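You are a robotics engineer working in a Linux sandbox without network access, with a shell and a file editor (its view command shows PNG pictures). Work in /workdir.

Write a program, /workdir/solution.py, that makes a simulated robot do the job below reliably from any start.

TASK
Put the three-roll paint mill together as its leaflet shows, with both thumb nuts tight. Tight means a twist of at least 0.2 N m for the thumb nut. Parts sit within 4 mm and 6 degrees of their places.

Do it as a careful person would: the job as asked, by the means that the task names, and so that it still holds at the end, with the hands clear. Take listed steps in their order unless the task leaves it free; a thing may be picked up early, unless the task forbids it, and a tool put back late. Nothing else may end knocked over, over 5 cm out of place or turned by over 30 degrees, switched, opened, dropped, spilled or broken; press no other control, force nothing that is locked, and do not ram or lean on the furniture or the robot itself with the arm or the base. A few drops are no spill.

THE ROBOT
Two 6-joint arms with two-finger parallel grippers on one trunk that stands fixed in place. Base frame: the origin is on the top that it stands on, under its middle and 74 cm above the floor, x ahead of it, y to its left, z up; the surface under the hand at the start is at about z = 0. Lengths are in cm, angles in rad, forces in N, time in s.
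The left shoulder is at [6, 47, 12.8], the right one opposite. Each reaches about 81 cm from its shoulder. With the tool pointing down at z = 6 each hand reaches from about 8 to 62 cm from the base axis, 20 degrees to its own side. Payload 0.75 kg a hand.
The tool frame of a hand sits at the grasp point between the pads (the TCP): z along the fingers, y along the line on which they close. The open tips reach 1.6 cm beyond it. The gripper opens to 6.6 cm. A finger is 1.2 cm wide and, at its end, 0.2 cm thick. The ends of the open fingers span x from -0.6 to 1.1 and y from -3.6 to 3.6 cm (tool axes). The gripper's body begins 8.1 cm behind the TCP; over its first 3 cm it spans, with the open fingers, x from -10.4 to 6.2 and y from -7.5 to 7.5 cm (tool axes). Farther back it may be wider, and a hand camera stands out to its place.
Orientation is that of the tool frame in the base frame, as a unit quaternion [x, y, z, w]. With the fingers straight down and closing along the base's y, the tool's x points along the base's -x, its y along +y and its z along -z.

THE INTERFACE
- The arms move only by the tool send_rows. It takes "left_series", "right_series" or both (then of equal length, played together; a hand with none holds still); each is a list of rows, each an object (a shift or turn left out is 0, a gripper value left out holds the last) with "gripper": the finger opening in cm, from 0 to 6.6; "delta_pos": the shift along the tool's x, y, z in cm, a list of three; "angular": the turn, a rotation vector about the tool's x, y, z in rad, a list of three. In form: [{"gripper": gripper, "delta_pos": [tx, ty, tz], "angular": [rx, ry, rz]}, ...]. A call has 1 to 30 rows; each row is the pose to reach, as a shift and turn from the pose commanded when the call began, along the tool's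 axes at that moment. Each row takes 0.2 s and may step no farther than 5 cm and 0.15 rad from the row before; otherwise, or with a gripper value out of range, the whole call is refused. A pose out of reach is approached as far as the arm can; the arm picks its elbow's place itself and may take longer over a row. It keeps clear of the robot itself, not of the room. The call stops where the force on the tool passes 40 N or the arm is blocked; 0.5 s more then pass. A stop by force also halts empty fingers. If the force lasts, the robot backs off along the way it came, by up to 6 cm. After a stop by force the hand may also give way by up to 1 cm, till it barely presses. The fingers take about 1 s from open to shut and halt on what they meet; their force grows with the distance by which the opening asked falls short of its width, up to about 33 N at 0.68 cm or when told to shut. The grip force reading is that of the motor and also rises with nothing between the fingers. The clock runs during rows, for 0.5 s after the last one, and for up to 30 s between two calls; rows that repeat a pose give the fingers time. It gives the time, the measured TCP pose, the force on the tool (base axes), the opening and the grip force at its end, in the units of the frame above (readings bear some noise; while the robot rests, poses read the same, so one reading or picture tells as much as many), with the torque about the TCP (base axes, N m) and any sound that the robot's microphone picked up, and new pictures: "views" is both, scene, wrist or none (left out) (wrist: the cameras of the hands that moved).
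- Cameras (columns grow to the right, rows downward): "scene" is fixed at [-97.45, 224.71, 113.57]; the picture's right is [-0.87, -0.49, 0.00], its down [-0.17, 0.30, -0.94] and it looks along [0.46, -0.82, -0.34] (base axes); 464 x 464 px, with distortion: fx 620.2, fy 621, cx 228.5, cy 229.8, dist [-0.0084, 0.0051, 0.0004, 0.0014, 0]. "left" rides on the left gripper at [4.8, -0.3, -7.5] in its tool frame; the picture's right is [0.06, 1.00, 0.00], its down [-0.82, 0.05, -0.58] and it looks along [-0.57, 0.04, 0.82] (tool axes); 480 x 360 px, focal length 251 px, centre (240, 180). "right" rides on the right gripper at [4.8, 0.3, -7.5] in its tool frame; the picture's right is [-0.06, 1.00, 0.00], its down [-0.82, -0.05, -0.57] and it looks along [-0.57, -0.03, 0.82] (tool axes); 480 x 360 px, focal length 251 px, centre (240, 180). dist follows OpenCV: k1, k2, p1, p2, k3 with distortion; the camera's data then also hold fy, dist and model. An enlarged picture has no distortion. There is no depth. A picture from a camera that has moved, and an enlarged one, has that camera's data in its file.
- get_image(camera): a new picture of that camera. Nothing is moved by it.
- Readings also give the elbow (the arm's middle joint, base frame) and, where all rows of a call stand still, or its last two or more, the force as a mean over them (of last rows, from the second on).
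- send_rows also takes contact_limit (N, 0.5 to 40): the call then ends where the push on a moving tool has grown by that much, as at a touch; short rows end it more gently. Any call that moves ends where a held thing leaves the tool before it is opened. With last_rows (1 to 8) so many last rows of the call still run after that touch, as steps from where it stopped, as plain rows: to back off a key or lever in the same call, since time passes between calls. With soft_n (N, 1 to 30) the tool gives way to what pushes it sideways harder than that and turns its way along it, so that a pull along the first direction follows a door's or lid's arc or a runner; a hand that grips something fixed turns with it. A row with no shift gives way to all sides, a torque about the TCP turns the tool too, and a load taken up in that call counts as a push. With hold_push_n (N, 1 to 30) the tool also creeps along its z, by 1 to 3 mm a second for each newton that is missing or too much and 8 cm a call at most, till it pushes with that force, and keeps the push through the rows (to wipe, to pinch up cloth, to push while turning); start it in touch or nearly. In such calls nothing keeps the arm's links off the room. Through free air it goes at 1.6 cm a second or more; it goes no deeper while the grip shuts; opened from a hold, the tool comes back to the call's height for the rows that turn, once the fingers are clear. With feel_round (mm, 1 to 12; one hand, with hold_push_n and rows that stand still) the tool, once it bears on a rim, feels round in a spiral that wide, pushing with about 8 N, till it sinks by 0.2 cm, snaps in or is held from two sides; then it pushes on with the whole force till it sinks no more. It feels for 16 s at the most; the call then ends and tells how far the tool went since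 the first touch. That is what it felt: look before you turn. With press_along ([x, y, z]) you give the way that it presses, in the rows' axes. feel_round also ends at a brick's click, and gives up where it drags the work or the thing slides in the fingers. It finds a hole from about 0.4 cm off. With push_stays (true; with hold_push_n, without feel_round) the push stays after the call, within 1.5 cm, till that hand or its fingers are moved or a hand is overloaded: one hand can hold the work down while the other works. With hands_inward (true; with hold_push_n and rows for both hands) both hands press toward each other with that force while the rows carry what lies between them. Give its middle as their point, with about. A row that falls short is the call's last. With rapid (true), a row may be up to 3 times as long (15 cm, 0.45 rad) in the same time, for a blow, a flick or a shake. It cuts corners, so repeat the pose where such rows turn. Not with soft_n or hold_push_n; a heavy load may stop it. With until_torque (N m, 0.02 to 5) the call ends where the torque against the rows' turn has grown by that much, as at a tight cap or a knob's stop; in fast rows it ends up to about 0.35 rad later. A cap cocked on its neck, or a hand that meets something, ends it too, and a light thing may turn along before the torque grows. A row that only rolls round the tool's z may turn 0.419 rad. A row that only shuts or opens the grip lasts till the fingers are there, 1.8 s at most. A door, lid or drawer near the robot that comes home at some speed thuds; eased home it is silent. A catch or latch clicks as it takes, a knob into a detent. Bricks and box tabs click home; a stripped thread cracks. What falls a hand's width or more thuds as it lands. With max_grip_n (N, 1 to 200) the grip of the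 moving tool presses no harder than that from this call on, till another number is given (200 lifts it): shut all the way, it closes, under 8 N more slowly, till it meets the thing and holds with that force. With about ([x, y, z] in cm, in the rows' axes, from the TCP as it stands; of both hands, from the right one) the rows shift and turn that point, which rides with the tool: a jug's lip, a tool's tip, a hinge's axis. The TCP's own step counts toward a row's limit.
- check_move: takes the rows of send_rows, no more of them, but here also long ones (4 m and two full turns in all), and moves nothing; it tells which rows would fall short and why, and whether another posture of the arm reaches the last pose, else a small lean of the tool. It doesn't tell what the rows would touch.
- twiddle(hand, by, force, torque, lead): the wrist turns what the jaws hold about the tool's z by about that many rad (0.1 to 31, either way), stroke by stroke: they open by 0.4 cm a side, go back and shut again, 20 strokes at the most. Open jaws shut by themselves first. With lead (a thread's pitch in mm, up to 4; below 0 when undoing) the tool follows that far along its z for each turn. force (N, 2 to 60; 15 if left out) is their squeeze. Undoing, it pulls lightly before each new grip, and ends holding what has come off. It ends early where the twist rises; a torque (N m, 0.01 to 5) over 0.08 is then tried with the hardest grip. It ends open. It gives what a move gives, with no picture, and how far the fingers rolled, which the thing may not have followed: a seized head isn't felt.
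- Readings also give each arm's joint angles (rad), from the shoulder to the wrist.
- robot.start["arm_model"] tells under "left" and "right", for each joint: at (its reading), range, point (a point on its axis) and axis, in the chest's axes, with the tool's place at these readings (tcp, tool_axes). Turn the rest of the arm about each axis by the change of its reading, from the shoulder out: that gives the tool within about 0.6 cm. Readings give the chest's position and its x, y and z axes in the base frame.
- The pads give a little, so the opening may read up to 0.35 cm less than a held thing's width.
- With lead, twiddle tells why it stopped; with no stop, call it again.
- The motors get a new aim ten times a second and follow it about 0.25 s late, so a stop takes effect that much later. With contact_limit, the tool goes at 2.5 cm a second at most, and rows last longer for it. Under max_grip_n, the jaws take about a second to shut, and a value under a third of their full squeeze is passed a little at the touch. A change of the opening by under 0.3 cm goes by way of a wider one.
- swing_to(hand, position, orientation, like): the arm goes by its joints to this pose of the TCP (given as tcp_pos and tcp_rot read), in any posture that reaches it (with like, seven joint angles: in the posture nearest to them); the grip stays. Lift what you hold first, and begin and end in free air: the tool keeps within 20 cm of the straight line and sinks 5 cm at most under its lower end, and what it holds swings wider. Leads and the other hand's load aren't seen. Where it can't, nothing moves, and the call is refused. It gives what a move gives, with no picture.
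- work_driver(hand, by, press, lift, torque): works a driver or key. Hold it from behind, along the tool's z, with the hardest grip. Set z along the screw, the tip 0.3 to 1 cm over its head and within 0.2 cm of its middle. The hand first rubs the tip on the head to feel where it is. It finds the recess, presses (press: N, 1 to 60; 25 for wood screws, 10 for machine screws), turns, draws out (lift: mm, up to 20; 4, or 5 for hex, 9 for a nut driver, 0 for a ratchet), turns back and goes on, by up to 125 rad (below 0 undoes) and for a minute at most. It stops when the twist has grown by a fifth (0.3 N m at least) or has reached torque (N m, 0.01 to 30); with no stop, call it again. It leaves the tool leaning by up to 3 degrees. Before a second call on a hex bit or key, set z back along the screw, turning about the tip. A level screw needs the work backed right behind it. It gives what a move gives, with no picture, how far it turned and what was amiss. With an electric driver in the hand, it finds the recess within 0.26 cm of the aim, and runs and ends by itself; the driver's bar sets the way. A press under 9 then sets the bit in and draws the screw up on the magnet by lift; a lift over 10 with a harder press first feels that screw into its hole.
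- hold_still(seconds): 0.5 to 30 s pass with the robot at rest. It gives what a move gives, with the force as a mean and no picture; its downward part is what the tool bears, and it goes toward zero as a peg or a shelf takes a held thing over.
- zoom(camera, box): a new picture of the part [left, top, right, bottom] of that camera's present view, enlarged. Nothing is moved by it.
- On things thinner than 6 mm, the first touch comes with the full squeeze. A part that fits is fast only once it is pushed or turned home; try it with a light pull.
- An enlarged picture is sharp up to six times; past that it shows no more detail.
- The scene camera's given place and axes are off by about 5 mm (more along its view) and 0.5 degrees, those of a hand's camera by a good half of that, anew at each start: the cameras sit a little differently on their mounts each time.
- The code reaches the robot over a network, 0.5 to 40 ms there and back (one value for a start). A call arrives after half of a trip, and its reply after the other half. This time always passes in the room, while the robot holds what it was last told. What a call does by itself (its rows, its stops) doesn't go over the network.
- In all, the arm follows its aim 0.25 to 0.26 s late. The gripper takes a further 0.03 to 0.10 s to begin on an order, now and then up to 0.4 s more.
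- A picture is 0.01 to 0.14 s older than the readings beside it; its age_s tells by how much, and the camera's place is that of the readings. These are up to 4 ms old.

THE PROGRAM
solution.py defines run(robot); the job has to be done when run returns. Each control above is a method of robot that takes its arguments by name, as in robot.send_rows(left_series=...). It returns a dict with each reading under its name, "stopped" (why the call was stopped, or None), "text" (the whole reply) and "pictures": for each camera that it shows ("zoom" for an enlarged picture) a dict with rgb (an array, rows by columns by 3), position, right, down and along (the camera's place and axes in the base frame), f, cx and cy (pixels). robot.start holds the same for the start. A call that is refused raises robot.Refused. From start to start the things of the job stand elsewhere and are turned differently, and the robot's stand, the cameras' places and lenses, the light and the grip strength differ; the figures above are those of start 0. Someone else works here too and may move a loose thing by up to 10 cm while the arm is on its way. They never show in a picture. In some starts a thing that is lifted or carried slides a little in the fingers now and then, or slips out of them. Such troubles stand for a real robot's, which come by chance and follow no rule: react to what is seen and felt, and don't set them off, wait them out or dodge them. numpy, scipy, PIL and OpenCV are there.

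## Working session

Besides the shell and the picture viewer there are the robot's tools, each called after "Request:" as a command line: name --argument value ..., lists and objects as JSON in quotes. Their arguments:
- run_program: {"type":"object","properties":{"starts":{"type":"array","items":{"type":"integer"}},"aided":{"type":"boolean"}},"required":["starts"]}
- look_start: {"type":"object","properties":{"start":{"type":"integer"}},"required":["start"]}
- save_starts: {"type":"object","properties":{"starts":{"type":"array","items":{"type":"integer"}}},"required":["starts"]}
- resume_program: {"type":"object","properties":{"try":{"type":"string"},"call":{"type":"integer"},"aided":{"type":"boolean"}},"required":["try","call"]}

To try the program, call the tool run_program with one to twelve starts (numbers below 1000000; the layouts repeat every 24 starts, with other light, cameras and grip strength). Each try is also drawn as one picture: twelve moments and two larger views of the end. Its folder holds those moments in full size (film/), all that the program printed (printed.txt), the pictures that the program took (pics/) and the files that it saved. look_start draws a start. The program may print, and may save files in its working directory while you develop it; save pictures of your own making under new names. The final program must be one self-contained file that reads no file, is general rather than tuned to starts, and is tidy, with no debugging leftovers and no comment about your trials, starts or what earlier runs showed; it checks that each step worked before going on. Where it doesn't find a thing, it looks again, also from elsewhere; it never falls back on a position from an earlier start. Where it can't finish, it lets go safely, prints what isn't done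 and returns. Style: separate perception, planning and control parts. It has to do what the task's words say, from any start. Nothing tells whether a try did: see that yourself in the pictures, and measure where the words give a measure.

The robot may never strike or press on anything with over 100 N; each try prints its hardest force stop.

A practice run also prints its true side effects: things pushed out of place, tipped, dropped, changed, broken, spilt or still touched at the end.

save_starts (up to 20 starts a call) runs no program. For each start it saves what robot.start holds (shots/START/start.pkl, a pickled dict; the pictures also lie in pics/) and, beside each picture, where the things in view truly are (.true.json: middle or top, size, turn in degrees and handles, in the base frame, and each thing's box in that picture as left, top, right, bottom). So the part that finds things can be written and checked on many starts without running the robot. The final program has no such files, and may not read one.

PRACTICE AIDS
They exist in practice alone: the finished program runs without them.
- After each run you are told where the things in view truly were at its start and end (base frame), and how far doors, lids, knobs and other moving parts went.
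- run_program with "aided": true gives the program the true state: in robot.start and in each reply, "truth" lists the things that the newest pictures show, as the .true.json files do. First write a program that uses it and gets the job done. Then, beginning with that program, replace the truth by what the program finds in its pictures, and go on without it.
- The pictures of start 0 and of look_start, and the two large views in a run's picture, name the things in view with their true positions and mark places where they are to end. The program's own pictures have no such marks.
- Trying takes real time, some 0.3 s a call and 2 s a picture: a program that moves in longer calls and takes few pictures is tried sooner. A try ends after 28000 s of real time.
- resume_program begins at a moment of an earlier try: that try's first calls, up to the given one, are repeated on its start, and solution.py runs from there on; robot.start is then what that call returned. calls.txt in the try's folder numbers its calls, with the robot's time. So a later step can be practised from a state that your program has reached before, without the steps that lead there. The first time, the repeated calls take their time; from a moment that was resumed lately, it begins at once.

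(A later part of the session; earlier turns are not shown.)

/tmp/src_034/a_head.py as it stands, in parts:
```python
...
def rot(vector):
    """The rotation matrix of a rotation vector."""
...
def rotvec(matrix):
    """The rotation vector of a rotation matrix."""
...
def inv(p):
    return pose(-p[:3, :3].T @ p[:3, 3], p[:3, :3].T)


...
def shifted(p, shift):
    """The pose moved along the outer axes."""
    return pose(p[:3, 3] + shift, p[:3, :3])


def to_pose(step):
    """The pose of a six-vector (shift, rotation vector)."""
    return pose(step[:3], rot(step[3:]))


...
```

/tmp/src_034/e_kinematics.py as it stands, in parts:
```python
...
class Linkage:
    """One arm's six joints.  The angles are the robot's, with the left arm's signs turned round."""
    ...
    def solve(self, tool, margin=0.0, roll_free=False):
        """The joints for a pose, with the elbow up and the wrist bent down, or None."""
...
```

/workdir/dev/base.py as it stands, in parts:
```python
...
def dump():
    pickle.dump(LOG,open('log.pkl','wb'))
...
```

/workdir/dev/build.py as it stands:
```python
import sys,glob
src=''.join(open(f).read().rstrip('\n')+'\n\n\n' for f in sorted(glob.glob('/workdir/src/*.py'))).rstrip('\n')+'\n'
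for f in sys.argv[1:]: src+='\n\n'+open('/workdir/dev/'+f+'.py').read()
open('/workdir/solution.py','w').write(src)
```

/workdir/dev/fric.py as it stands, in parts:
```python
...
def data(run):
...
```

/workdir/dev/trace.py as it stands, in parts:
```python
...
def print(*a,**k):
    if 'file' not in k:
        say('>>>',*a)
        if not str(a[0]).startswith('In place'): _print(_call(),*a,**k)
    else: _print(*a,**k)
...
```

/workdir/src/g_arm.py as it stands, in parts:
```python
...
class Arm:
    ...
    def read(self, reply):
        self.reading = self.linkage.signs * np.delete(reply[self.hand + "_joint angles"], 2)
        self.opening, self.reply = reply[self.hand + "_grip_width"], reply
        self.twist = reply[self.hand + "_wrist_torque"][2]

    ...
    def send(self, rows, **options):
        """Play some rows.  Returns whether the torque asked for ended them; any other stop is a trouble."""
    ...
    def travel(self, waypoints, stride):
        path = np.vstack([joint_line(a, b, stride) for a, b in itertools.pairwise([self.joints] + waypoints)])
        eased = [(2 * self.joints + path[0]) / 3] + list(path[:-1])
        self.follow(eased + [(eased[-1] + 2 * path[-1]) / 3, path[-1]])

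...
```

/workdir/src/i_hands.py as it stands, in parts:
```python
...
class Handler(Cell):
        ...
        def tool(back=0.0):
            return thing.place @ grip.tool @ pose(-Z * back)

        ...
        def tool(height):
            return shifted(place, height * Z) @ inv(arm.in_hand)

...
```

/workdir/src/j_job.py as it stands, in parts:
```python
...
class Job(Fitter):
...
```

```bash
cd /workdir; cat > dev/lag.py <<'E'
exec(open('/workdir/dev/off.py').read())
def lags(run,h,a,b):
    log,_=pickle.load(open(f'/workdir/runs/{run}/log.pkl','rb'))
    L=Linkage(log[0][2],h); rd=lambda r:L.signs*np.delete(r[h+'_joint angles'],2)
    q=rd(log[0][2]); cmd=L.tool(q); qc=q
    for i,(n,kw,r) in enumerate(log):
        if n!='send_rows' or h+'_series' not in kw: continue
        P=[cmd@to_pose(np.r_[x.get('delta_pos',[0,0,0]),x.get('angular',[0,0,0])]) for x in kw[h+'_series']]; cmd=P[-1]; q1=rd(r)
        if r['stopped']: cmd=L.tool(q1)
        Q=L.solve(cmd)
        if Q is None: continue
        if a<=i<=b: print(i,len(P),'dcmd',((Q-qc)*1e3).round()[:5].astype(int),'dread',((q1-q)*1e3).round()[:5].astype(int),'lag',((Q-q1)*1e3).round()[:5].astype(int),'z',r[h+'_tcp_pos'][2])
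        q,qc=q1,Q
lags(sys.argv[1],sys.argv[2],int(sys.argv[3]),int(sys.argv[4]))
E
python3 dev/lag.py 036_start10 right 460 469; python3 dev/lag.py 036_start5 left 232 256;  python3 dev/lag.py 036_start5 right 145 155
```

```text
460 20 dcmd [ 248  122 -330   -3  213] dread [ 248  145 -374   -8  236] lag [  1 -24  35   8 -22] z 16.95
461 1 dcmd [0 0 0 0 0] dread [ 0  0  0  0 -4] lag [  1 -24  35   8 -18] z 16.91
463 4 dcmd [  -9  -75  253   18 -188] dread [  -3  -62  252   19 -183] lag [ -6 -37  36   7 -23] z 12.92
464 2 dcmd [ -7 -20  15   0 -12] dread [ -6 -12  22  -2 -17] lag [ -6 -44  29   9 -18] z 12.9
465 2 dcmd [ -1  -8 -14   2   5] dread [-1 -5  7  5 -2] lag [ -6 -48   8   6 -11] z 12.95
466 2 dcmd [  1  -3 -13  -6   7] dread [ 1  0 -2 -5  0] lag [ -6 -51  -4   5  -4] z 12.96
467 2 dcmd [  0  -3 -12   6   7] dread [ 0  0 -6  5  9] lag [ -7 -54  -9   6  -6] z 13.19
469 2 dcmd [  2  75 -98   3  84] dread [  -5   21 -107    9   78] lag [0 0 0 0 0] z 15.24
232 2 dcmd [   4 -122  257   -6 -166] dread [   2 -108  290   -2 -185] lag [ 11 -70  36 -17 -22] z 12.57
233 3 dcmd [  3 -34   7   0  -1] dread [  7 -51  36  -3 -14] lag [  7 -53   7 -14  -8] z 14.28
234 2 dcmd [ -8  26 -29   6  14] dread [ -2   2 -36   7  24] lag [  0 -29  14 -15 -19] z 15.39
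235 2 dcmd [-3 17 13 -6 -9] dread [-1 19  8  0 -9] lag [ -2 -31  18 -21 -19] z 14.02
236 2 dcmd [ -1 -28 -11  -4  -3] dread [  0   0 -14  -7   0] lag [ -3 -59  21 -18 -21] z 14.4
238 2 dcmd [  0 -15  34   0 -18] dread [  0 -10  28   0 -21] lag [ -3 -64  27 -18 -18] z 14.22
239 2 dcmd [ 0 -5  5  0  5] dread [ 0 -6  9  0 -1] lag [ -3 -63  23 -18 -12] z 14.28
240 3 dcmd [  0  -5  30   0 -26] dread [  0 -14  42   0 -28] lag [ -3 -54  12 -18 -10] z 13.71
241 3 dcmd [  0  27  -1   0 -14] dread [ -2   0   5   0 -16] lag [ -1 -27   6 -19  -9] z 13.61
242 3 dcmd [  9  -7  30  -1 -10] dread [ 0  0 16  0 -3] lag [  7 -33  20 -20 -15] z 13.11
243 3 dcmd [  1   0  17  -1 -17] dread [  2   2  21   0 -20] lag [  7 -35  16 -20 -12] z 12.39
244 3 dcmd [  0 -27  28   0 -25] dread [  0  -3  23  -6 -19] lag [  7 -59  21 -14 -18] z 11.9
245 3 dcmd [  1  28  15   5 -17] dread [  3  -2  43   2 -35] lag [  5 -30  -7 -11   0] z 10.65
246 3 dcmd [ -1   6  28   1 -33] dread [  0   0  12  -2 -19] lag [  4 -23   8  -8 -14] z 10.24
247 3 dcmd [  0   1  -5   0 -11] dread [ 0  2  0 -1 -7] lag [  4 -24   3  -7 -18] z 10.26
248 20 dcmd [-13 -10  24   1  -8] dread [ -3  -7  42  12 -28] lag [ -6 -27 -15 -17   3] z 9.4
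249 19 dcmd [  5 -20   4  -7  -1] dread [  1   0  -5 -11   2] lag [ -2 -47  -6 -13  -1] z 9.47
251 3 dcmd [ -6  16  39   7 -29] dread [  2   0  31   6 -25] lag [-10 -30   2 -12  -4] z 8.51
252 3 dcmd [ -3   9  -1   1 -22] dread [-2  3 -3  1 -5] lag [-11 -25   4 -12 -21] z 8.44
253 20 dcmd [-6 -5 14  1 -2] dread [  0 -14  35   6 -24] lag [-17 -16 -17 -16   1] z 8.21
254 19 dcmd [  5 -21   5  -7  -2] dread [ -1  21 -39  -4  22] lag [-11 -57  27 -19 -23] z 8.27
256 3 dcmd [ 15  -9  24  -5 -25] dread [  1 -23  41  -3 -38] lag [  3 -43  10 -21 -10] z 8.23
145 2 dcmd [  0  -5  19 -12   3] dread [ 0 -9 16 -7 -2] lag [  6 -30  -5  13  -3] z 6.15
146 4 dcmd [ -10   99 -115   15   30] dread [   0   70 -108   10   32] lag [ -4  -1 -12  18  -5] z 5.41
147 2 dcmd [ 0  0  1 -6 -5] dread [-2  3 -4  2 -2] lag [-2 -4 -7 10 -8] z 5.31
148 2 dcmd [-1  3 14 -3 -1] dread [-1  2  2 -9 -2] lag [-2 -3  5 16 -7] z 5.15
149 2 dcmd [0 1 3 6 1] dread [0 4 3 9 5] lag [ -2  -7   4  13 -12] z 4.69
150 2 dcmd [ -1 -27   1  -7  -5] dread [ 0  0  0 -7 -1] lag [ -3 -34   6  14 -16] z 4.71
151 4 dcmd [  -3  110 -144   22   43] dread [   0   90 -153   21   47] lag [ -5 -14  14  15 -20] z 4.22
152 2 dcmd [  0 -27  17  -1  -6] dread [ -2  -3   8   2 -11] lag [ -4 -38  23  13 -15] z 4.22
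153 2 dcmd [-1 -5 19 -5  0] dread [  0 -14  30  -7 -16] lag [ -5 -28  12  14   0] z 4.23
154 2 dcmd [ -1  26 -14   6  15] dread [-2  2 -9 10 21] lag [-4 -5  7 10 -6] z 4.19
155 2 dcmd [ 1  7 -2 -6 -6] dread [  0   5 -12   0   7] lag [ -3  -3  17   4 -19] z 4.23
```

```bash
cd /workdir; cat > dev/x_sing.py <<'E'
@recorded
def run(robot):
    c=Job(robot); a=c.left; f=open('out.txt','w'); L=a.linkage
    a.travel([a.parking],4.5)
    q0=np.array([-0.75,0.62,0.65,0.0,1.75,0.4]); a.travel([q0],4.5)
    def raw(d,n=2):
        R=T[0][:3,:3]; a.send([{"delta_pos":(R.T@np.array(d)).tolist()}]*n); T[0]=shifted(T[0],d)
        print(np.array(d),n,'cmd',((L.solve(T[0])-q0)*1e3).round()[[1,2,4]].astype(int),'read',((a.reading-q0)*1e3).round()[[1,2,4]].astype(int),'z %.2f'%a.tool[2,3],file=f)
    T=[L.tool(a.reading+a.slack)]
    for k in range(3): raw((0,0,0))
    raw((0,0,0),10)
    for k in range(14): raw((0,0,-0.2))
    for k in range(14): raw((0,0,0.2))
    u=rot(Z*-0.75)[:,0]
    for k in range(12): raw(-0.06*u)
    for k in range(12): raw(0.06*u)
    for k in range(4):
        raw(-0.6*u); raw(0.6*u)
    f.close()
E
python3 dev/build.py rec x_sing
```

```text
(no output)
```

Request:
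run_program --starts '[5]' --aided true

```text
start 5: the program ran to its end; ended at 67 s after 66 calls; force stops 0; side effects: none; picture: runs/037_start5/film.png
truly, at the start (base frame, cm): two-gear roll middle [34.9, 17.5, 3.4], turned -90.0 degrees; brass-gear roll middle [11.7, -1.2, 2.3], turned -100.0 degrees; black-gear roll middle [52.6, 14.2, 2.0], turned -78.0 degrees; bearing comb middle [18.4, -24.6, 1.9], turned -74.0 degrees; bearing comb middle [47.4, -30.8, 1.9], turned 32.0 degrees; steel hopper middle [45.1, -18.9, 2.0], turned 164.0 degrees; steel apron chute middle [34.0, -40.9, 0.9], turned -120.0 degrees; roll mill crank middle [33.4, -34.0, 5.1], turned 90.0 degrees; thumb nut middle [27.8, -23.8, 0.8], turned 115.0 degrees; thumb nut middle [32.8, -17.5, 0.8], turned -47.0 degrees; steel barrel middle [33.4, 40.5, 3.1], turned -90.0 degrees; leaflet middle [59.7, 53.0, 13.3], turned -90.0 degrees; piston middle [32.4, 32.5, 4.1], turned -90.0 degrees; brass screw cap middle [24.4, 41.0, 0.8], turned 90.0 degrees; palm knob middle [23.9, 34.0, 1.2], turned 90.0 degrees; tube socket middle [40.9, 72.0, 2.1], turned -90.0 degrees
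truly, at the end (base frame, cm): two-gear roll middle [34.9, 17.5, 3.4], turned -90.0 degrees; brass-gear roll middle [11.7, -1.2, 2.3], turned -100.0 degrees; black-gear roll middle [52.6, 14.2, 2.0], turned -78.0 degrees; bearing comb middle [18.4, -24.6, 1.9], turned -74.0 degrees; bearing comb middle [47.4, -30.8, 1.9], turned 32.0 degrees; steel hopper middle [45.1, -18.9, 2.0], turned 164.0 degrees; steel apron chute middle [34.0, -40.9, 0.9], turned -120.0 degrees; roll mill crank middle [33.4, -34.0, 5.1], turned 90.0 degrees; thumb nut middle [27.8, -23.8, 0.8], turned 115.0 degrees; thumb nut middle [32.8, -17.5, 0.8], turned -47.0 degrees; leaflet middle [64.7, -4.9, 13.3], turned -90.0 degrees; piston middle [32.4, 32.5, 4.1], turned -90.0 degrees; steel barrel middle [33.4, 40.5, 3.1], turned -90.0 degrees; palm knob middle [23.9, 34.0, 1.2], turned 90.0 degrees; brass screw cap middle [24.4, 41.0, 0.8], turned 90.0 degrees
cpu 0
```

```bash
cd /workdir; cat runs/037*/out.txt | sed 's/  */ /g'
```

```text
[0 0 0] 2 cmd [ 8 -7 4] read [10 -6 6] z 22.47
[0 0 0] 2 cmd [ 8 -7 4] read [10 -6 6] z 22.47
[0 0 0] 2 cmd [ 8 -7 4] read [10 -6 6] z 22.47
[0 0 0] 10 cmd [ 8 -7 4] read [10 -6 6] z 22.47
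[ 0. 0. -0.2] 2 cmd [ 4 7 -7] read [10 -6 -1] z 22.49
[ 0. 0. -0.2] 2 cmd [ 0 21 -17] read [ 10 11 -17] z 22.00
[ 0. 0. -0.2] 2 cmd [ -4 35 -27] read [ 10 20 -22] z 21.73
[ 0. 0. -0.2] 2 cmd [ -7 48 -36] read [ 10 34 -33] z 21.32
[ 0. 0. -0.2] 2 cmd [-11 61 -46] read [ 8 50 -45] z 20.95
[ 0. 0. -0.2] 2 cmd [-14 74 -55] read [ 8 67 -55] z 20.44
[ 0. 0. -0.2] 2 cmd [-17 86 -64] read [ 8 67 -59] z 20.45
[ 0. 0. -0.2] 2 cmd [-20 98 -73] read [ 8 76 -66] z 20.18
[ 0. 0. -0.2] 2 cmd [-23 109 -82] read [ 7 95 -80] z 19.67
[ 0. 0. -0.2] 2 cmd [-25 120 -91] read [ 7 95 -80] z 19.67
[ 0. 0. -0.2] 2 cmd [-27 131 -99] read [ 7 95 -83] z 19.67
[ 0. 0. -0.2] 2 cmd [ -30 142 -108] read [ 7 114 -95] z 19.10
[ 0. 0. -0.2] 2 cmd [ -32 152 -116] read [ 7 120 -102] z 18.92
[ 0. 0. -0.2] 2 cmd [ -34 163 -124] read [ 1 137 -115] z 18.74
[0. 0. 0.2] 2 cmd [ -32 152 -116] read [ 0 137 -113] z 18.79
[0. 0. 0.2] 2 cmd [ -30 142 -108] read [ 0 137 -109] z 18.78
[0. 0. 0.2] 2 cmd [-27 131 -99] read [ 0 127 -95] z 19.07
[0. 0. 0.2] 2 cmd [-25 120 -91] read [ 0 125 -92] z 19.12
[0. 0. 0.2] 2 cmd [-23 109 -82] read [ 0 114 -85] z 19.46
[0. 0. 0.2] 2 cmd [-20 98 -73] read [ 0 88 -69] z 20.24
[0. 0. 0.2] 2 cmd [-17 86 -64] read [ 0 80 -61] z 20.47
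[0. 0. 0.2] 2 cmd [-14 74 -55] read [ 0 64 -48] z 20.95
[0. 0. 0.2] 2 cmd [-11 61 -46] read [ 0 57 -41] z 21.15
[0. 0. 0.2] 2 cmd [ -7 48 -36] read [ 0 50 -34] z 21.36
[0. 0. 0.2] 2 cmd [ -4 35 -27] read [ 1 31 -24] z 21.87
[0. 0. 0.2] 2 cmd [ 0 21 -17] read [ 3 22 -19] z 22.03
[0. 0. 0.2] 2 cmd [ 4 7 -7] read [12 -2 -1] z 22.26
[0. 0. 0.2] 2 cmd [ 8 -7 4] read [14 -9 6] z 22.35
[-0.04 0.04 -0. ] 2 cmd [4 0 0] read [ 14 -11 6] z 22.41
[-0.04 0.04 -0. ] 2 cmd [ 0 8 -3] read [ 14 -11 6] z 22.41
[-0.04 0.04 -0. ] 2 cmd [-4 15 -6] read [14 -9 6] z 22.35
[-0.04 0.04 -0. ] 2 cmd [ -8 22 -10] read [14 -9 6] z 22.35
[-0.04 0.04 -0. ] 2 cmd [-13 30 -13] read [14 -9 6] z 22.35
[-0.04 0.04 -0. ] 2 cmd [-17 37 -16] read [14 -9 4] z 22.36
[-0.04 0.04 -0. ] 2 cmd [-21 44 -19] read [14 -1 -1] z 22.12
[-0.04 0.04 -0. ] 2 cmd [-24 51 -22] read [14 17 -8] z 21.58
[-0.04 0.04 -0. ] 2 cmd [-28 57 -25] read [12 17 -8] z 21.69
[-0.04 0.04 -0. ] 2 cmd [-32 64 -28] read [ 12 25 -13] z 21.45
[-0.04 0.04 -0. ] 2 cmd [-36 71 -30] read [ 12 25 -13] z 21.45
[-0.04 0.04 -0. ] 2 cmd [-40 77 -33] read [ 1 43 -19] z 21.49
[ 0.04 -0.04 0. ] 2 cmd [-36 71 -30] read [ 1 43 -19] z 21.49
[ 0.04 -0.04 0. ] 2 cmd [-32 64 -28] read [ 1 38 -15] z 21.64
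[ 0.04 -0.04 0. ] 2 cmd [-28 57 -25] read [ 1 29 -10] z 21.90
[ 0.04 -0.04 0. ] 2 cmd [-24 51 -22] read [ 1 29 -10] z 21.90
[ 0.04 -0.04 0. ] 2 cmd [-21 44 -19] read [ 1 27 -10] z 21.97
[ 0.04 -0.04 0. ] 2 cmd [-17 37 -16] read [ 1 18 -5] z 22.23
[ 0.04 -0.04 0. ] 2 cmd [-13 30 -13] read [ 3 10 -1] z 22.37
[ 0.04 -0.04 0. ] 2 cmd [ -8 22 -10] read [5 4 1] z 22.44
[ 0.04 -0.04 0. ] 2 cmd [-4 15 -6] read [ 8 -2 2] z 22.47
[ 0.04 -0.04 0. ] 2 cmd [ 0 8 -3] read [14 -9 6] z 22.35
[ 0.04 -0.04 0. ] 2 cmd [4 0 0] read [14 -9 6] z 22.35
[ 0.04 -0.04 0. ] 2 cmd [ 8 -7 4] read [ 21 -23 13] z 22.39
[-0.44 0.41 -0. ] 2 cmd [-32 64 -28] read [ 3 41 -20] z 21.45
[ 0.44 -0.41 0. ] 2 cmd [ 8 -7 4] read [12 -8 6] z 22.43
[-0.44 0.41 -0. ] 2 cmd [-32 64 -28] read [ 1 45 -22] z 21.43
[ 0.44 -0.41 0. ] 2 cmd [ 8 -7 4] read [ 7 4 -3] z 22.34
[-0.44 0.41 -0. ] 2 cmd [-32 64 -28] read [ -4 57 -27] z 21.34
[ 0.44 -0.41 0. ] 2 cmd [ 8 -7 4] read [12 -8 8] z 22.42
[-0.44 0.41 -0. ] 2 cmd [-32 64 -28] read [ 0 46 -20] z 21.45
[ 0.44 -0.41 0. ] 2 cmd [ 8 -7 4] read [ 15 -15 9] z 22.48
```

```bash
cd /workdir; cat > dev/dls.py <<'E'
exec(open('/workdir/dev/fric.py').read().split("if __name__")[0])
def jac(L,q,w):
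    T=L.tool(q); return np.column_stack([np.r_[(L.tool(q+1e-5*u)[:3,3]-T[:3,3])*0.01,w*rotvec(L.tool(q+1e-5*u)[:3,:3]@T[:3,:3].T)]/1e-5 for u in np.eye(6)])
runs=('034_start0','034_start2','034_start9','034_start16','034_start15','036_start1','036_start3','036_start5','036_start10')
if __name__=='__main__':
  G=[]
  for run in runs:
    D=data(run); log,_=pickle.load(open(f'/workdir/runs/{run}/log.pkl','rb'))
    for h in ('left','right'):
        L=Linkage(log[0][2],h); S=[x for x in D if x[0]==h and x[5]>5.3]
        G.append((run+h,np.array([x[2] for x in S]),np.array([x[3] for x in S]),np.array([x[4] for x in S]),np.array([jac(L,x[2],1) for x in S]),np.array([x[1] for x in S])))
  pickle.dump(G,open('/tmp/G.pkl','wb'))
E
python3 dev/dls.py; cat > /tmp/a.py <<'E'
import pickle,numpy as np
np.set_printoptions(suppress=True,precision=1,linewidth=200)
G=pickle.load(open('/tmp/G.pkl','rb'))
def ev(lam,w,n=1,verbose=False):
    res=[[] for _ in range(6)]
    for name,q,e,d,J,idx in G:
        J=J*np.array([1,1,1,w,w,w])[:,None]; A=J.transpose(0,2,1)@J
        B=np.linalg.inv(A+lam**2*np.eye(6))*lam**2
        s=((np.eye(6)-np.linalg.matrix_power(B,n))@e[...,None])[...,0]*1e3
        t2=np.sin(q[:,1]+q[:,2]); t1=np.sin(q[:,1]+0.1)+0.8*t2; out=name[4:]
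        for j in range(6):
            m=d[:,j]!=0; t={1:t1,2:t2}.get(j,0*t1)
            X=np.column_stack([np.ones(len(t)),t-t.mean(),d[:,j],d[:,j]*(t-1.0)*(j==1)])[m]
            if m.sum()<12: continue
            wt=np.ones(m.sum())
            for _ in range(5):
                c=np.linalg.lstsq(X*wt[:,None],s[m,j]*wt,rcond=None)[0]; r=s[m,j]-X@c; wt=1/np.sqrt(1+(r/3)**2)
            res[j]+=list(r); out+=' | %s'%(c[{1:[0,1,2,3],2:[0,1,2]}.get(j,[0,2])])
        if verbose: print(out)
    return np.array([np.mean(np.minimum(np.abs(r),10)) for r in res])*10
for lam in (1e-4,0.05,0.07,0.1,0.13):
    for w in (0.2,0.5,1): print(lam,w,ev(lam,w))
ev(0.1,1,verbose=True)
E
python3 /tmp/a.py
```

```text
0.0001 0.2 [40.3 35.9 48.4  nan 40.2 48.7]
0.0001 0.5 [40.3 35.9 48.4  nan 40.2 48.7]
0.0001 1 [40.3 35.9 48.4  nan 40.2 48.7]
0.05 0.2 [37.5 30.1 38.8  nan 32.1 42.7]
0.05 0.5 [39.  31.4 41.8  nan 36.1 46.6]
0.05 1 [39.2 31.7 42.3  nan 36.9 47.2]
0.07 0.2 [35.2 28.3 33.7  nan 29.5 38.5]
0.07 0.5 [37.8 29.6 37.1  nan 33.6 44.8]
0.07 1 [38.2 29.9 37.8  nan 34.7 45.9]
0.1 0.2 [31.3 26.5 28.2  nan 27.1 31.8]
0.1 0.5 [35.7 27.6 30.9  nan 30.9 41.6]
0.1 1 [36.5 27.9 31.6  nan 32.2 43.6]
0.13 0.2 [27.4 25.2 25.   nan 25.4 25.6]
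0.13 0.5 [33.1 26.1 26.4  nan 28.9 38.3]
0.13 1 [34.3 26.4 26.8  nan 30.4 41.2]
start0left | [-6.7 -6.2] | [  0.6 -12.5   9.2   5.2] | [ -2.  -26.8   3.7] | [4.8 1. ] | [3.2 3.6]
start0right | [1.1 3.7] | [ -6.  -10.2   8.    4.8] | [ 0.9 -5.3  3.2] | [-3.8 -0.4] | [6.1 4.3]
start2left | [-13.1 -17.3   7.2  14.6] | [  -3.9 -119.8    3.9] | [-1.3  2.1] | [4.8 2.7]
start2right | [0.  2.9] | [ -6.4 -15.    8.6   3. ] | [-0.4 -7.4  4.3] | [-0.8  1. ] | [2.4 6.1]
start9left | [1.2 3.4] | [-14.5 -17.8   8.3   6.6] | [ -2.9 -70.4   2.3] | [-2.7  1.3] | [0.8 5. ]
start9right | [-0.7  0.4] | [ -8.8 -11.7   8.1   6.3] | [ -0.6 -23.    3. ] | [ 0.5 -0.1] | [1.5 5.9]
start16left | [-6.9 -5.1] | [  0.6 -13.4   9.    2.3] | [ -4.1 -47.5   4. ] | [-0.2  0.7] | [2.3 4.8]
start16right | [ 2.1 -2. ] | [ -6.8 -12.    8.3   3.6] | [ -0.8 -35.5   1.8] | [-1.4  0.8] | [3.8 7.3]
start15left | [3.6 4.2] | [-13.6 -22.3   8.6   0.7] | [-2.2 -9.3  4.6] | [-5.6  0.3] | [1.4 5.4]
start15right | [0.5 4.6] | [-12.  -16.7   8.3   9.8] | [ -0.1 -12.2   3. ] | [-3.5 -1.5] | [0.8 6.5]
start1left | [-10.7  -4.5] | [ -1.9 -19.3  10.9   5. ] | [-2.5 21.2  2.4] | [ 0.3 -0.1] | [-2.7  3.8]
start1right | [2.7 0.9] | [ -8.3 -13.8   8.9   6.7] | [  1.9 -50.5   2.2] | [-0.4 -0.8] | [2.5 7.2]
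start3left | [2.2 2.7] | [-10.7 -18.4   7.8   6.8] | [ -3.8 -99.    3.2] | [-0.6  1.5] | [2.3 5.8]
start3right | [-1.4  2.9] | [ -8.1 -15.3   8.2   5.2] | [ -0.2 -11.4   5.1] | [-1.7  1.2] | [-0.9  7. ]
start5left | [2.6 1.6] | [ -9.6 -21.9   9.1  10.2] | [ -0.8 -28.5   3.6] | [-0.4  1.5] | [5.1 5.5]
start5right | [-0.1  1.2] | [ -4.8 -15.5   7.3  -0.4] | [ -2.  -20.2   3.3] | [-1.3  0.5] | [1.1 5.9]
start10left | [1.9 2.4] | [-11.9 -15.3   7.7   2.8] | [-3.1  3.3  3.4] | [-2.4  1.5] | [-1.6  5.9]
start10right | [1.8 1. ] | [ -7.  -13.8   8.2   7.4] | [  0.1 -13.6   3.4] | [-1.9  0.2] | [1.3 6.3]
numpy/_core/fromnumeric.py:3860: RuntimeWarning: Mean of empty slice.
  return _methods._mean(a, axis=axis, dtype=dtype,
numpy/_core/_methods.py:144: RuntimeWarning: invalid value encountered in scalar divide
  ret = ret.dtype.type(ret / rcount)
```

```bash
cd /workdir && ls && wc -l src/*
```

```text
dev
pics
runs
shots
solution.py
src
start0
trace.txt
   126 src/a_head.py
   155 src/b_solids.py
   113 src/c_models.py
   135 src/c_parts.py
   240 src/d_vision.py
   272 src/da_search.py
   106 src/e_kinematics.py
   177 src/f_planning.py
   209 src/fa_grasps.py
   136 src/g_arm.py
   151 src/h_eyes.py
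   233 src/i_hands.py
    70 src/ia_nuts.py
   124 src/j_job.py
  2247 total
```

```bash
cd /workdir && cat src/a_head.py src/e_kinematics.py src/g_arm.py
```

```text
"""Assemble the three-roll paint mill with a two-armed robot.

Lengths are in cm and angles in rad.  Poses are 4 x 4 matrices.

  Geometry    poses and small helpers
  Models      the shapes of the mill, its parts and the fingers
  Perception  edge fits of these shapes to the pictures of the hand cameras
  Planning    arm kinematics, collision checks and the choice of grasps
  Control     arm motion, picking and placing, and the leaflet's steps
"""
import functools
import itertools

import cv2
import numpy as np
from scipy import ndimage
from scipy.spatial import ConvexHull
from scipy.spatial.distance import cdist
from scipy.spatial.transform import Rotation


class Trouble(Exception):
    """A step did not work; the message says what was seen or felt."""


# ======================================================================================
# Geometry
# ======================================================================================

X, Y, Z = np.eye(3)
DEG = np.pi / 180


def unit(v):
    v = np.asarray(v, float)
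    return v / (np.linalg.norm(v, axis=-1, keepdims=True) + 1e-12)


def skew(v):
    return np.array([[0, -v[2], v[1]], [v[2], 0, -v[0]], [-v[1], v[0], 0.0]])


def rot(vector):
    """The rotation matrix of a rotation vector."""
    angle = np.sqrt(np.dot(vector, vector))
    if angle < 1e-9:
        return np.eye(3)
    k = skew(np.asarray(vector) / angle)
    return np.eye(3) + np.sin(angle) * k + (1 - np.cos(angle)) * k @ k


def rotvec(matrix):
    """The rotation vector of a rotation matrix."""
    v = 0.5 * np.array([matrix[2, 1] - matrix[1, 2], matrix[0, 2] - matrix[2, 0], matrix[1, 0] - matrix[0, 1]])
    sine, cosine = np.sqrt(v @ v), 0.5 * (matrix[0, 0] + matrix[1, 1] + matrix[2, 2] - 1)
    if cosine < -0.99:
        return Rotation.from_matrix(matrix).as_rotvec()
    return v * (np.arctan2(sine, cosine) / sine) if sine > 1e-9 else v


def pose(position=(0, 0, 0), rotation=None):
    out = np.eye(4)
    out[:3, 3] = position
    if rotation is not None:
        out[:3, :3] = rotation
    return out


def inv(p):
    return pose(-p[:3, :3].T @ p[:3, 3], p[:3, :3].T)


def apply(p, points):
    return np.asarray(points, float) @ p[:3, :3].T + p[:3, 3]


def shifted(p, shift):
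    """The pose moved along the outer axes."""
    return pose(p[:3, 3] + shift, p[:3, :3])


def to_pose(step):
    """The pose of a six-vector (shift, rotation vector)."""
    return pose(step[:3], rot(step[3:]))


def to_step(p):
    return np.concatenate([p[:3, 3], rotvec(p[:3, :3])])


def between(a, b, share):
    """The pose that lies this share of the way from a to b."""
    return a @ to_pose(share * to_step(inv(a) @ b))


def gap(a, b):
    """Distance and angle between two poses."""
    step = to_step(inv(a) @ b)
    return np.linalg.norm(step[:3]), np.linalg.norm(step[3:])


def adjoint(p):
    """Carries a small step in the axes of p over to the outer axes."""
    r = p[:3, :3]
    return np.block([[r, skew(p[:3, 3]) @ r], [np.zeros((3, 3)), r]])


def spread(shift, turn_deg):
    """Covariance of a small step, from one or three deviations each of shift and turn."""
    return np.diag(np.concatenate([np.ones(3) * shift, np.ones(3) * np.asarray(turn_deg) * DEG]) ** 2)


def carry(covariance, p):
    """A covariance given in the axes of p, in the outer axes."""
    a = adjoint(p)
    return a @ covariance @ a.T


def wrap(angle, period=2 * np.pi):
    return (angle + period / 2) % period - period / 2


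def heading(p):
    return np.arctan2(p[1, 0], p[0, 0])


# ======================================================================================
# Planning: the arm's kinematics and their calibration
# ======================================================================================

UPPER_ARM, FOREARM, HAND_LENGTH = np.array([5.955, 0, 30.0]), 30.0, 19.97


class Linkage:
    """One arm's six joints.  The angles are the robot's, with the left arm's signs turned round."""

    def __init__(self, start, hand):
        model = start["arm_model"][hand]
        self.shoulder = np.array(start["chest position"]) + np.array(model["point"][1]) @ start["chest axes"]
        side = 1 if hand == "right" else -1
        self.signs = np.array([side, 1, 1, side, 1, side])
        self.low, self.high = np.delete(np.array(model["range"]), 2, 0).T

    def chain(self, joints):
        """The corner of the upper arm, the elbow, the wrist and the tool's pose."""
        upper = rot(Z * joints[0]) @ rot(Y * joints[1])
        fore = upper @ rot(Y * joints[2])
        hand = fore @ rot(Z * joints[3]) @ rot(Y * joints[4]) @ rot(Z * joints[5])
        elbow = self.shoulder + upper @ UPPER_ARM
        wrist = elbow + FOREARM * fore[:, 2]
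        return elbow - UPPER_ARM[0] * upper[:, 0], elbow, wrist, pose(wrist + HAND_LENGTH * hand[:, 2], hand)

    def tool(self, joints):
        return self.chain(joints)[3]

    def solve(self, tool, margin=0.0, roll_free=False):
        """The joints for a pose, with the elbow up and the wrist bent down, or None."""
        wrist = tool[:3, 3] - HAND_LENGTH * tool[:3, 2] - self.shoulder
        upper, crook = np.linalg.norm(UPPER_ARM), np.arctan2(UPPER_ARM[0], UPPER_ARM[2])
        cosine = (wrist @ wrist - upper ** 2 - FOREARM ** 2) / (2 * upper * FOREARM)
        if abs(cosine) >= 1:
            return None
        bend, turn = np.arccos(cosine), np.arctan2(wrist[1], wrist[0])
        lift = (np.arctan2(np.hypot(wrist[0], wrist[1]), wrist[2]) - crook
                - np.arctan2(FOREARM * np.sin(bend), upper + FOREARM * cosine))
        rest = (rot(Z * turn) @ rot(Y * (lift + bend + crook))).T @ tool[:3, :3]
        joints = np.array([turn, lift, bend + crook, np.arctan2(rest[1, 2], rest[0, 2]),
                           np.arccos(np.clip(rest[2, 2], -1, 1)), np.arctan2(rest[2, 1], -rest[2, 0])])
        in_range = ((joints > self.low + margin) & (joints < self.high - margin))[:6 - roll_free].all()
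        well_posed = bend > 0.15 + 2 * margin and joints[4] > 0.2 + margin and abs(joints[3]) < 1.8 - margin
        return joints if in_range and well_posed else None


class Calibration:
    """A Kalman filter for what the readings miss: each arm's joint offsets and camera mount, and
    the place of the bolted frame, which is the landmark that they are learnt from."""

    OFFSET_SPREAD = np.array([1, 1, 1, 2.5, 2.5, 2.5]) * DEG
    DRIFT = 0.03 * DEG
    LOOK_NOISE = spread(0.03, 0.1)

    def __init__(self, start, hands):
        self.linkages = {hand: Linkage(start, hand) for hand in hands}
        self.first = {hand: 3 + 12 * k for k, hand in enumerate(hands)}
        self.mounts = {hand: inv(reading_pose(start, hand)) @ camera_pose(start["pictures"][hand]) for hand in hands}
        arm_spread = np.r_[self.OFFSET_SPREAD, [0.3] * 3, [0.3 * DEG] * 3]
        self.state = np.zeros(3 + 12 * len(hands))
        self.covariance = np.diag(np.r_[3, 3, 0.3, np.tile(arm_spread, len(hands))] ** 2)

    def offsets(self, hand):
        return self.state[self.first[hand]:][:6]

    def mount(self, hand, state=None):
        state = self.state if state is None else state
        return self.mounts[hand] @ to_pose(state[self.first[hand] + 6:][:6])

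    def camera(self, hand, reading, state=None):
        state = self.state if state is None else state
        return self.linkages[hand].tool(reading + state[self.first[hand]:][:6]) @ self.mount(hand, state)

    def frame(self, state=None):
        x, y, yaw = (self.state if state is None else state)[:3]
        return pose((x, y, 0), rot(Z * yaw))

    def place_frame(self, frame):
        self.state[:3] = frame[0, 3], frame[1, 3], heading(frame)

    def loosen(self, hand, amount):
        """Allow for a change of the offsets, as a new load or posture brings it."""
        index = self.first[hand] + np.arange(6)
        self.covariance[index, index] += np.square(amount)

    def expect(self, sighting):
        """A pose that depends on the state, its derivative and its covariance."""
        middle = sighting(self.state)
        slope = np.column_stack([to_step(inv(middle) @ sighting(self.state + 1e-5 * unit_step)) / 1e-5
                                 for unit_step in np.eye(len(self.state))])
        return middle, slope, slope @ self.covariance @ slope.T + carry(self.LOOK_NOISE, inv(middle))

    def learn(self, sighting, fit):
        """Take in a fit of such a pose that had the expected one as its prior."""
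        prior = self.state.copy()
        for _ in range(3):
            middle, slope, doubt = self.expect(sighting)
            gain = self.covariance @ slope.T @ np.linalg.inv(doubt)
            self.state = prior + gain @ (to_step(inv(middle) @ fit.place) + slope @ (self.state - prior))
        values, vectors = np.linalg.eigh(self.covariance - gain @ (doubt - fit.covariance) @ gain.T)
        self.covariance = vectors * np.maximum(values, 1e-10) @ vectors.T


def reading_pose(reply, hand):
    return pose(reply[hand + "_tcp_pos"], Rotation.from_quat(reply[hand + "_tcp_rot"]).as_matrix())
# ======================================================================================
# Control: one arm
# ======================================================================================


class Arm:
    """Moves one arm along paths of true joint angles.

    Friction makes each joint trail its command by up to its play, on the side it last moved to;
    that slack is tracked and added to the commands."""

    ROW_SHIFT, ROW_TURN = 4.5, 0.14

    def __init__(self, robot, hand, calibration):
        self.robot, self.hand, self.calibration, self.linkage = robot, hand, calibration, calibration.linkages[hand]
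        self.other, self.slack, self.gains = None, np.zeros(6), white_balance([robot.start["pictures"][hand]])
        self.held, self.in_hand, self.width = None, None, 0.0
        self.parking = self.linkage.solve(pose(self.linkage.shoulder + (28, 0, 19), DOWN))
        self.read(robot.start)

    def read(self, reply):
        self.reading = self.linkage.signs * np.delete(reply[self.hand + "_joint angles"], 2)
        self.opening, self.reply = reply[self.hand + "_grip_width"], reply
        self.twist = reply[self.hand + "_wrist_torque"][2]

    @property
    def joints(self):
        return self.reading + self.calibration.offsets(self.hand)

    @property
    def tool(self):
        return self.linkage.tool(self.joints)

    def holds(self, width):
        """Whether the shut fingers read as they do on something this wide."""
        return max(0.1, width - 0.55) < self.opening < width + 0.35

    def load_points(self):
        return apply(self.in_hand, self.held.kind.points) if self.held else None

    def load_scene(self):
        return [(self.held.kind.shape, self.tool @ self.in_hand)] if self.held else []

    @property
    def play(self):
        """The shoulder's play grows with its load, as the arm reaches out."""
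        return np.array([4, np.interp(self.joints[1], (-0.3, 0, 0.35), (7.5, 11, 13)), 7.5, 3, 2.5, 4.5]) * 1e-3

    def send(self, rows, **options):
        """Play some rows.  Returns whether the torque asked for ended them; any other stop is a trouble."""
        self.read(self.robot.send_rows(**{self.hand + "_series": rows}, **options))
        stopped = self.reply["stopped"]
        if stopped:
            self.slack = np.zeros(6)
            if "until_torque" not in options or "torque" not in stopped:
                raise Trouble(stopped.split(";")[0])
        return bool(stopped)

    def follow(self, path, opening=None, pressing=False, **options):
        """Play a path of joint vectors.  Where the tool may press on something, the lag that it
        leaves is kept in mind, so that the next move takes it back."""
        play, last, aims = self.play, self.joints, []
        slack = self.slack.clip(-play, play)
        for joints in path:
            moving = np.abs(joints - last) > 8e-4
            slack, last = np.where(moving, np.sign(joints - last) * play, slack), np.where(moving, joints, last)
            aims.append(joints - self.calibration.offsets(self.hand) + slack)
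        command, steps = self.reading + self.slack, []
        for a, b in itertools.pairwise([command] + aims):
            shift, turn = gap(self.linkage.tool(a), self.linkage.tool(b))
            steps += list(np.linspace(a, b, 2 + int(max(shift / self.ROW_SHIFT, turn / self.ROW_TURN) * 1.05))[1:])
        steps += steps[-1:]
        while steps:
            origin = inv(self.linkage.tool(command))
            rows = [to_step(origin @ self.linkage.tool(joints)) for joints in steps[:20]]
            if self.send([{"delta_pos": row[:3].tolist(), "angular": row[3:].tolist(),
                           **({} if opening is None else {"gripper": opening})} for row in rows], **options):
                return True
            command, steps = steps[:20][-1], steps[20:]
        self.slack = command - self.reading if pressing else (command - self.reading).clip(-self.play, self.play)
        return False

    def trace(self, poses, **options):
        """Go through some poses, one in each row."""
        path = [self.linkage.solve(tool) for tool in poses]
        if any(joints is None for joints in path):
            raise Trouble("a move leads out of the %s arm's reach" % self.hand)
        return self.follow(path, **options)

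    def line(self, target, stride=1.5, **options):
        """Go straight to a pose."""
        start = self.tool
        shift, turn = gap(start, target)
        shares = np.linspace(0, 1, 2 + int(max(shift, 20 * turn) / stride))[1:]
        return self.trace([between(start, target, share) for share in shares], **options)

    def settle(self, target, tolerance, tries=5, **options):
        """Go straight to a pose in free air, and correct what is left."""
        for _ in range(tries):
            self.line(target, **options)
            shift, turn = gap(self.tool, target)
            if shift < tolerance and turn < 0.1 * tolerance:
                break

    def travel(self, waypoints, stride):
        path = np.vstack([joint_line(a, b, stride) for a, b in itertools.pairwise([self.joints] + waypoints)])
        eased = [(2 * self.joints + path[0]) / 3] + list(path[:-1])
        self.follow(eased + [(eased[-1] + 2 * path[-1]) / 3, path[-1]])

    def grip(self, opening):
        self.send([{"gripper": opening}] * 3)

    def look(self, points=None, sight=None, masked=True):
        """A picture, and an enlarged one of the part of it where some points should be."""
        fingers = (finger_shape(round(self.opening, 1)), inv(self.calibration.mount(self.hand))) if masked else None
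        if sight is None:
            view = View(self.robot.get_image(camera=self.hand)["pictures"][self.hand], self.gains, fingers)
            sight = Sight(self.hand, self.reading, self.calibration, view)
        if points is not None:
            whole = sight.views[0]
            size = np.array(whole.clear.shape[::-1])
            pixels = whole.project(apply(inv(sight.camera()), points)).clip(0, size)
            extent = size * np.clip((np.ptp(pixels, axis=0) + 16) / size, 0.2, 0.6).max()
            corner = ((pixels.min(0) + pixels.max(0) - extent) / 2).clip(0, size - extent).astype(int)
            steps = int(extent[0] / 4) * np.array([4, 3])
            picture = self.robot.zoom(camera=self.hand, box=[*corner.tolist(), *(corner + steps).tolist()])
            sight.views.append(View(picture["pictures"]["zoom"], self.gains, fingers))
        return sight

    def balance(self, sights):
        """Set the camera's white balance from some sights, and return them with it applied."""
        views = [sight.views[0] for sight in sights]
        if len(views) > 2:
            self.gains = white_balance([view.picture for view in views])
        return [Sight(self.hand, sight.reading, self.calibration, View(view.picture, self.gains, view.fingers))
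                for sight, view in zip(sights, views)]
```

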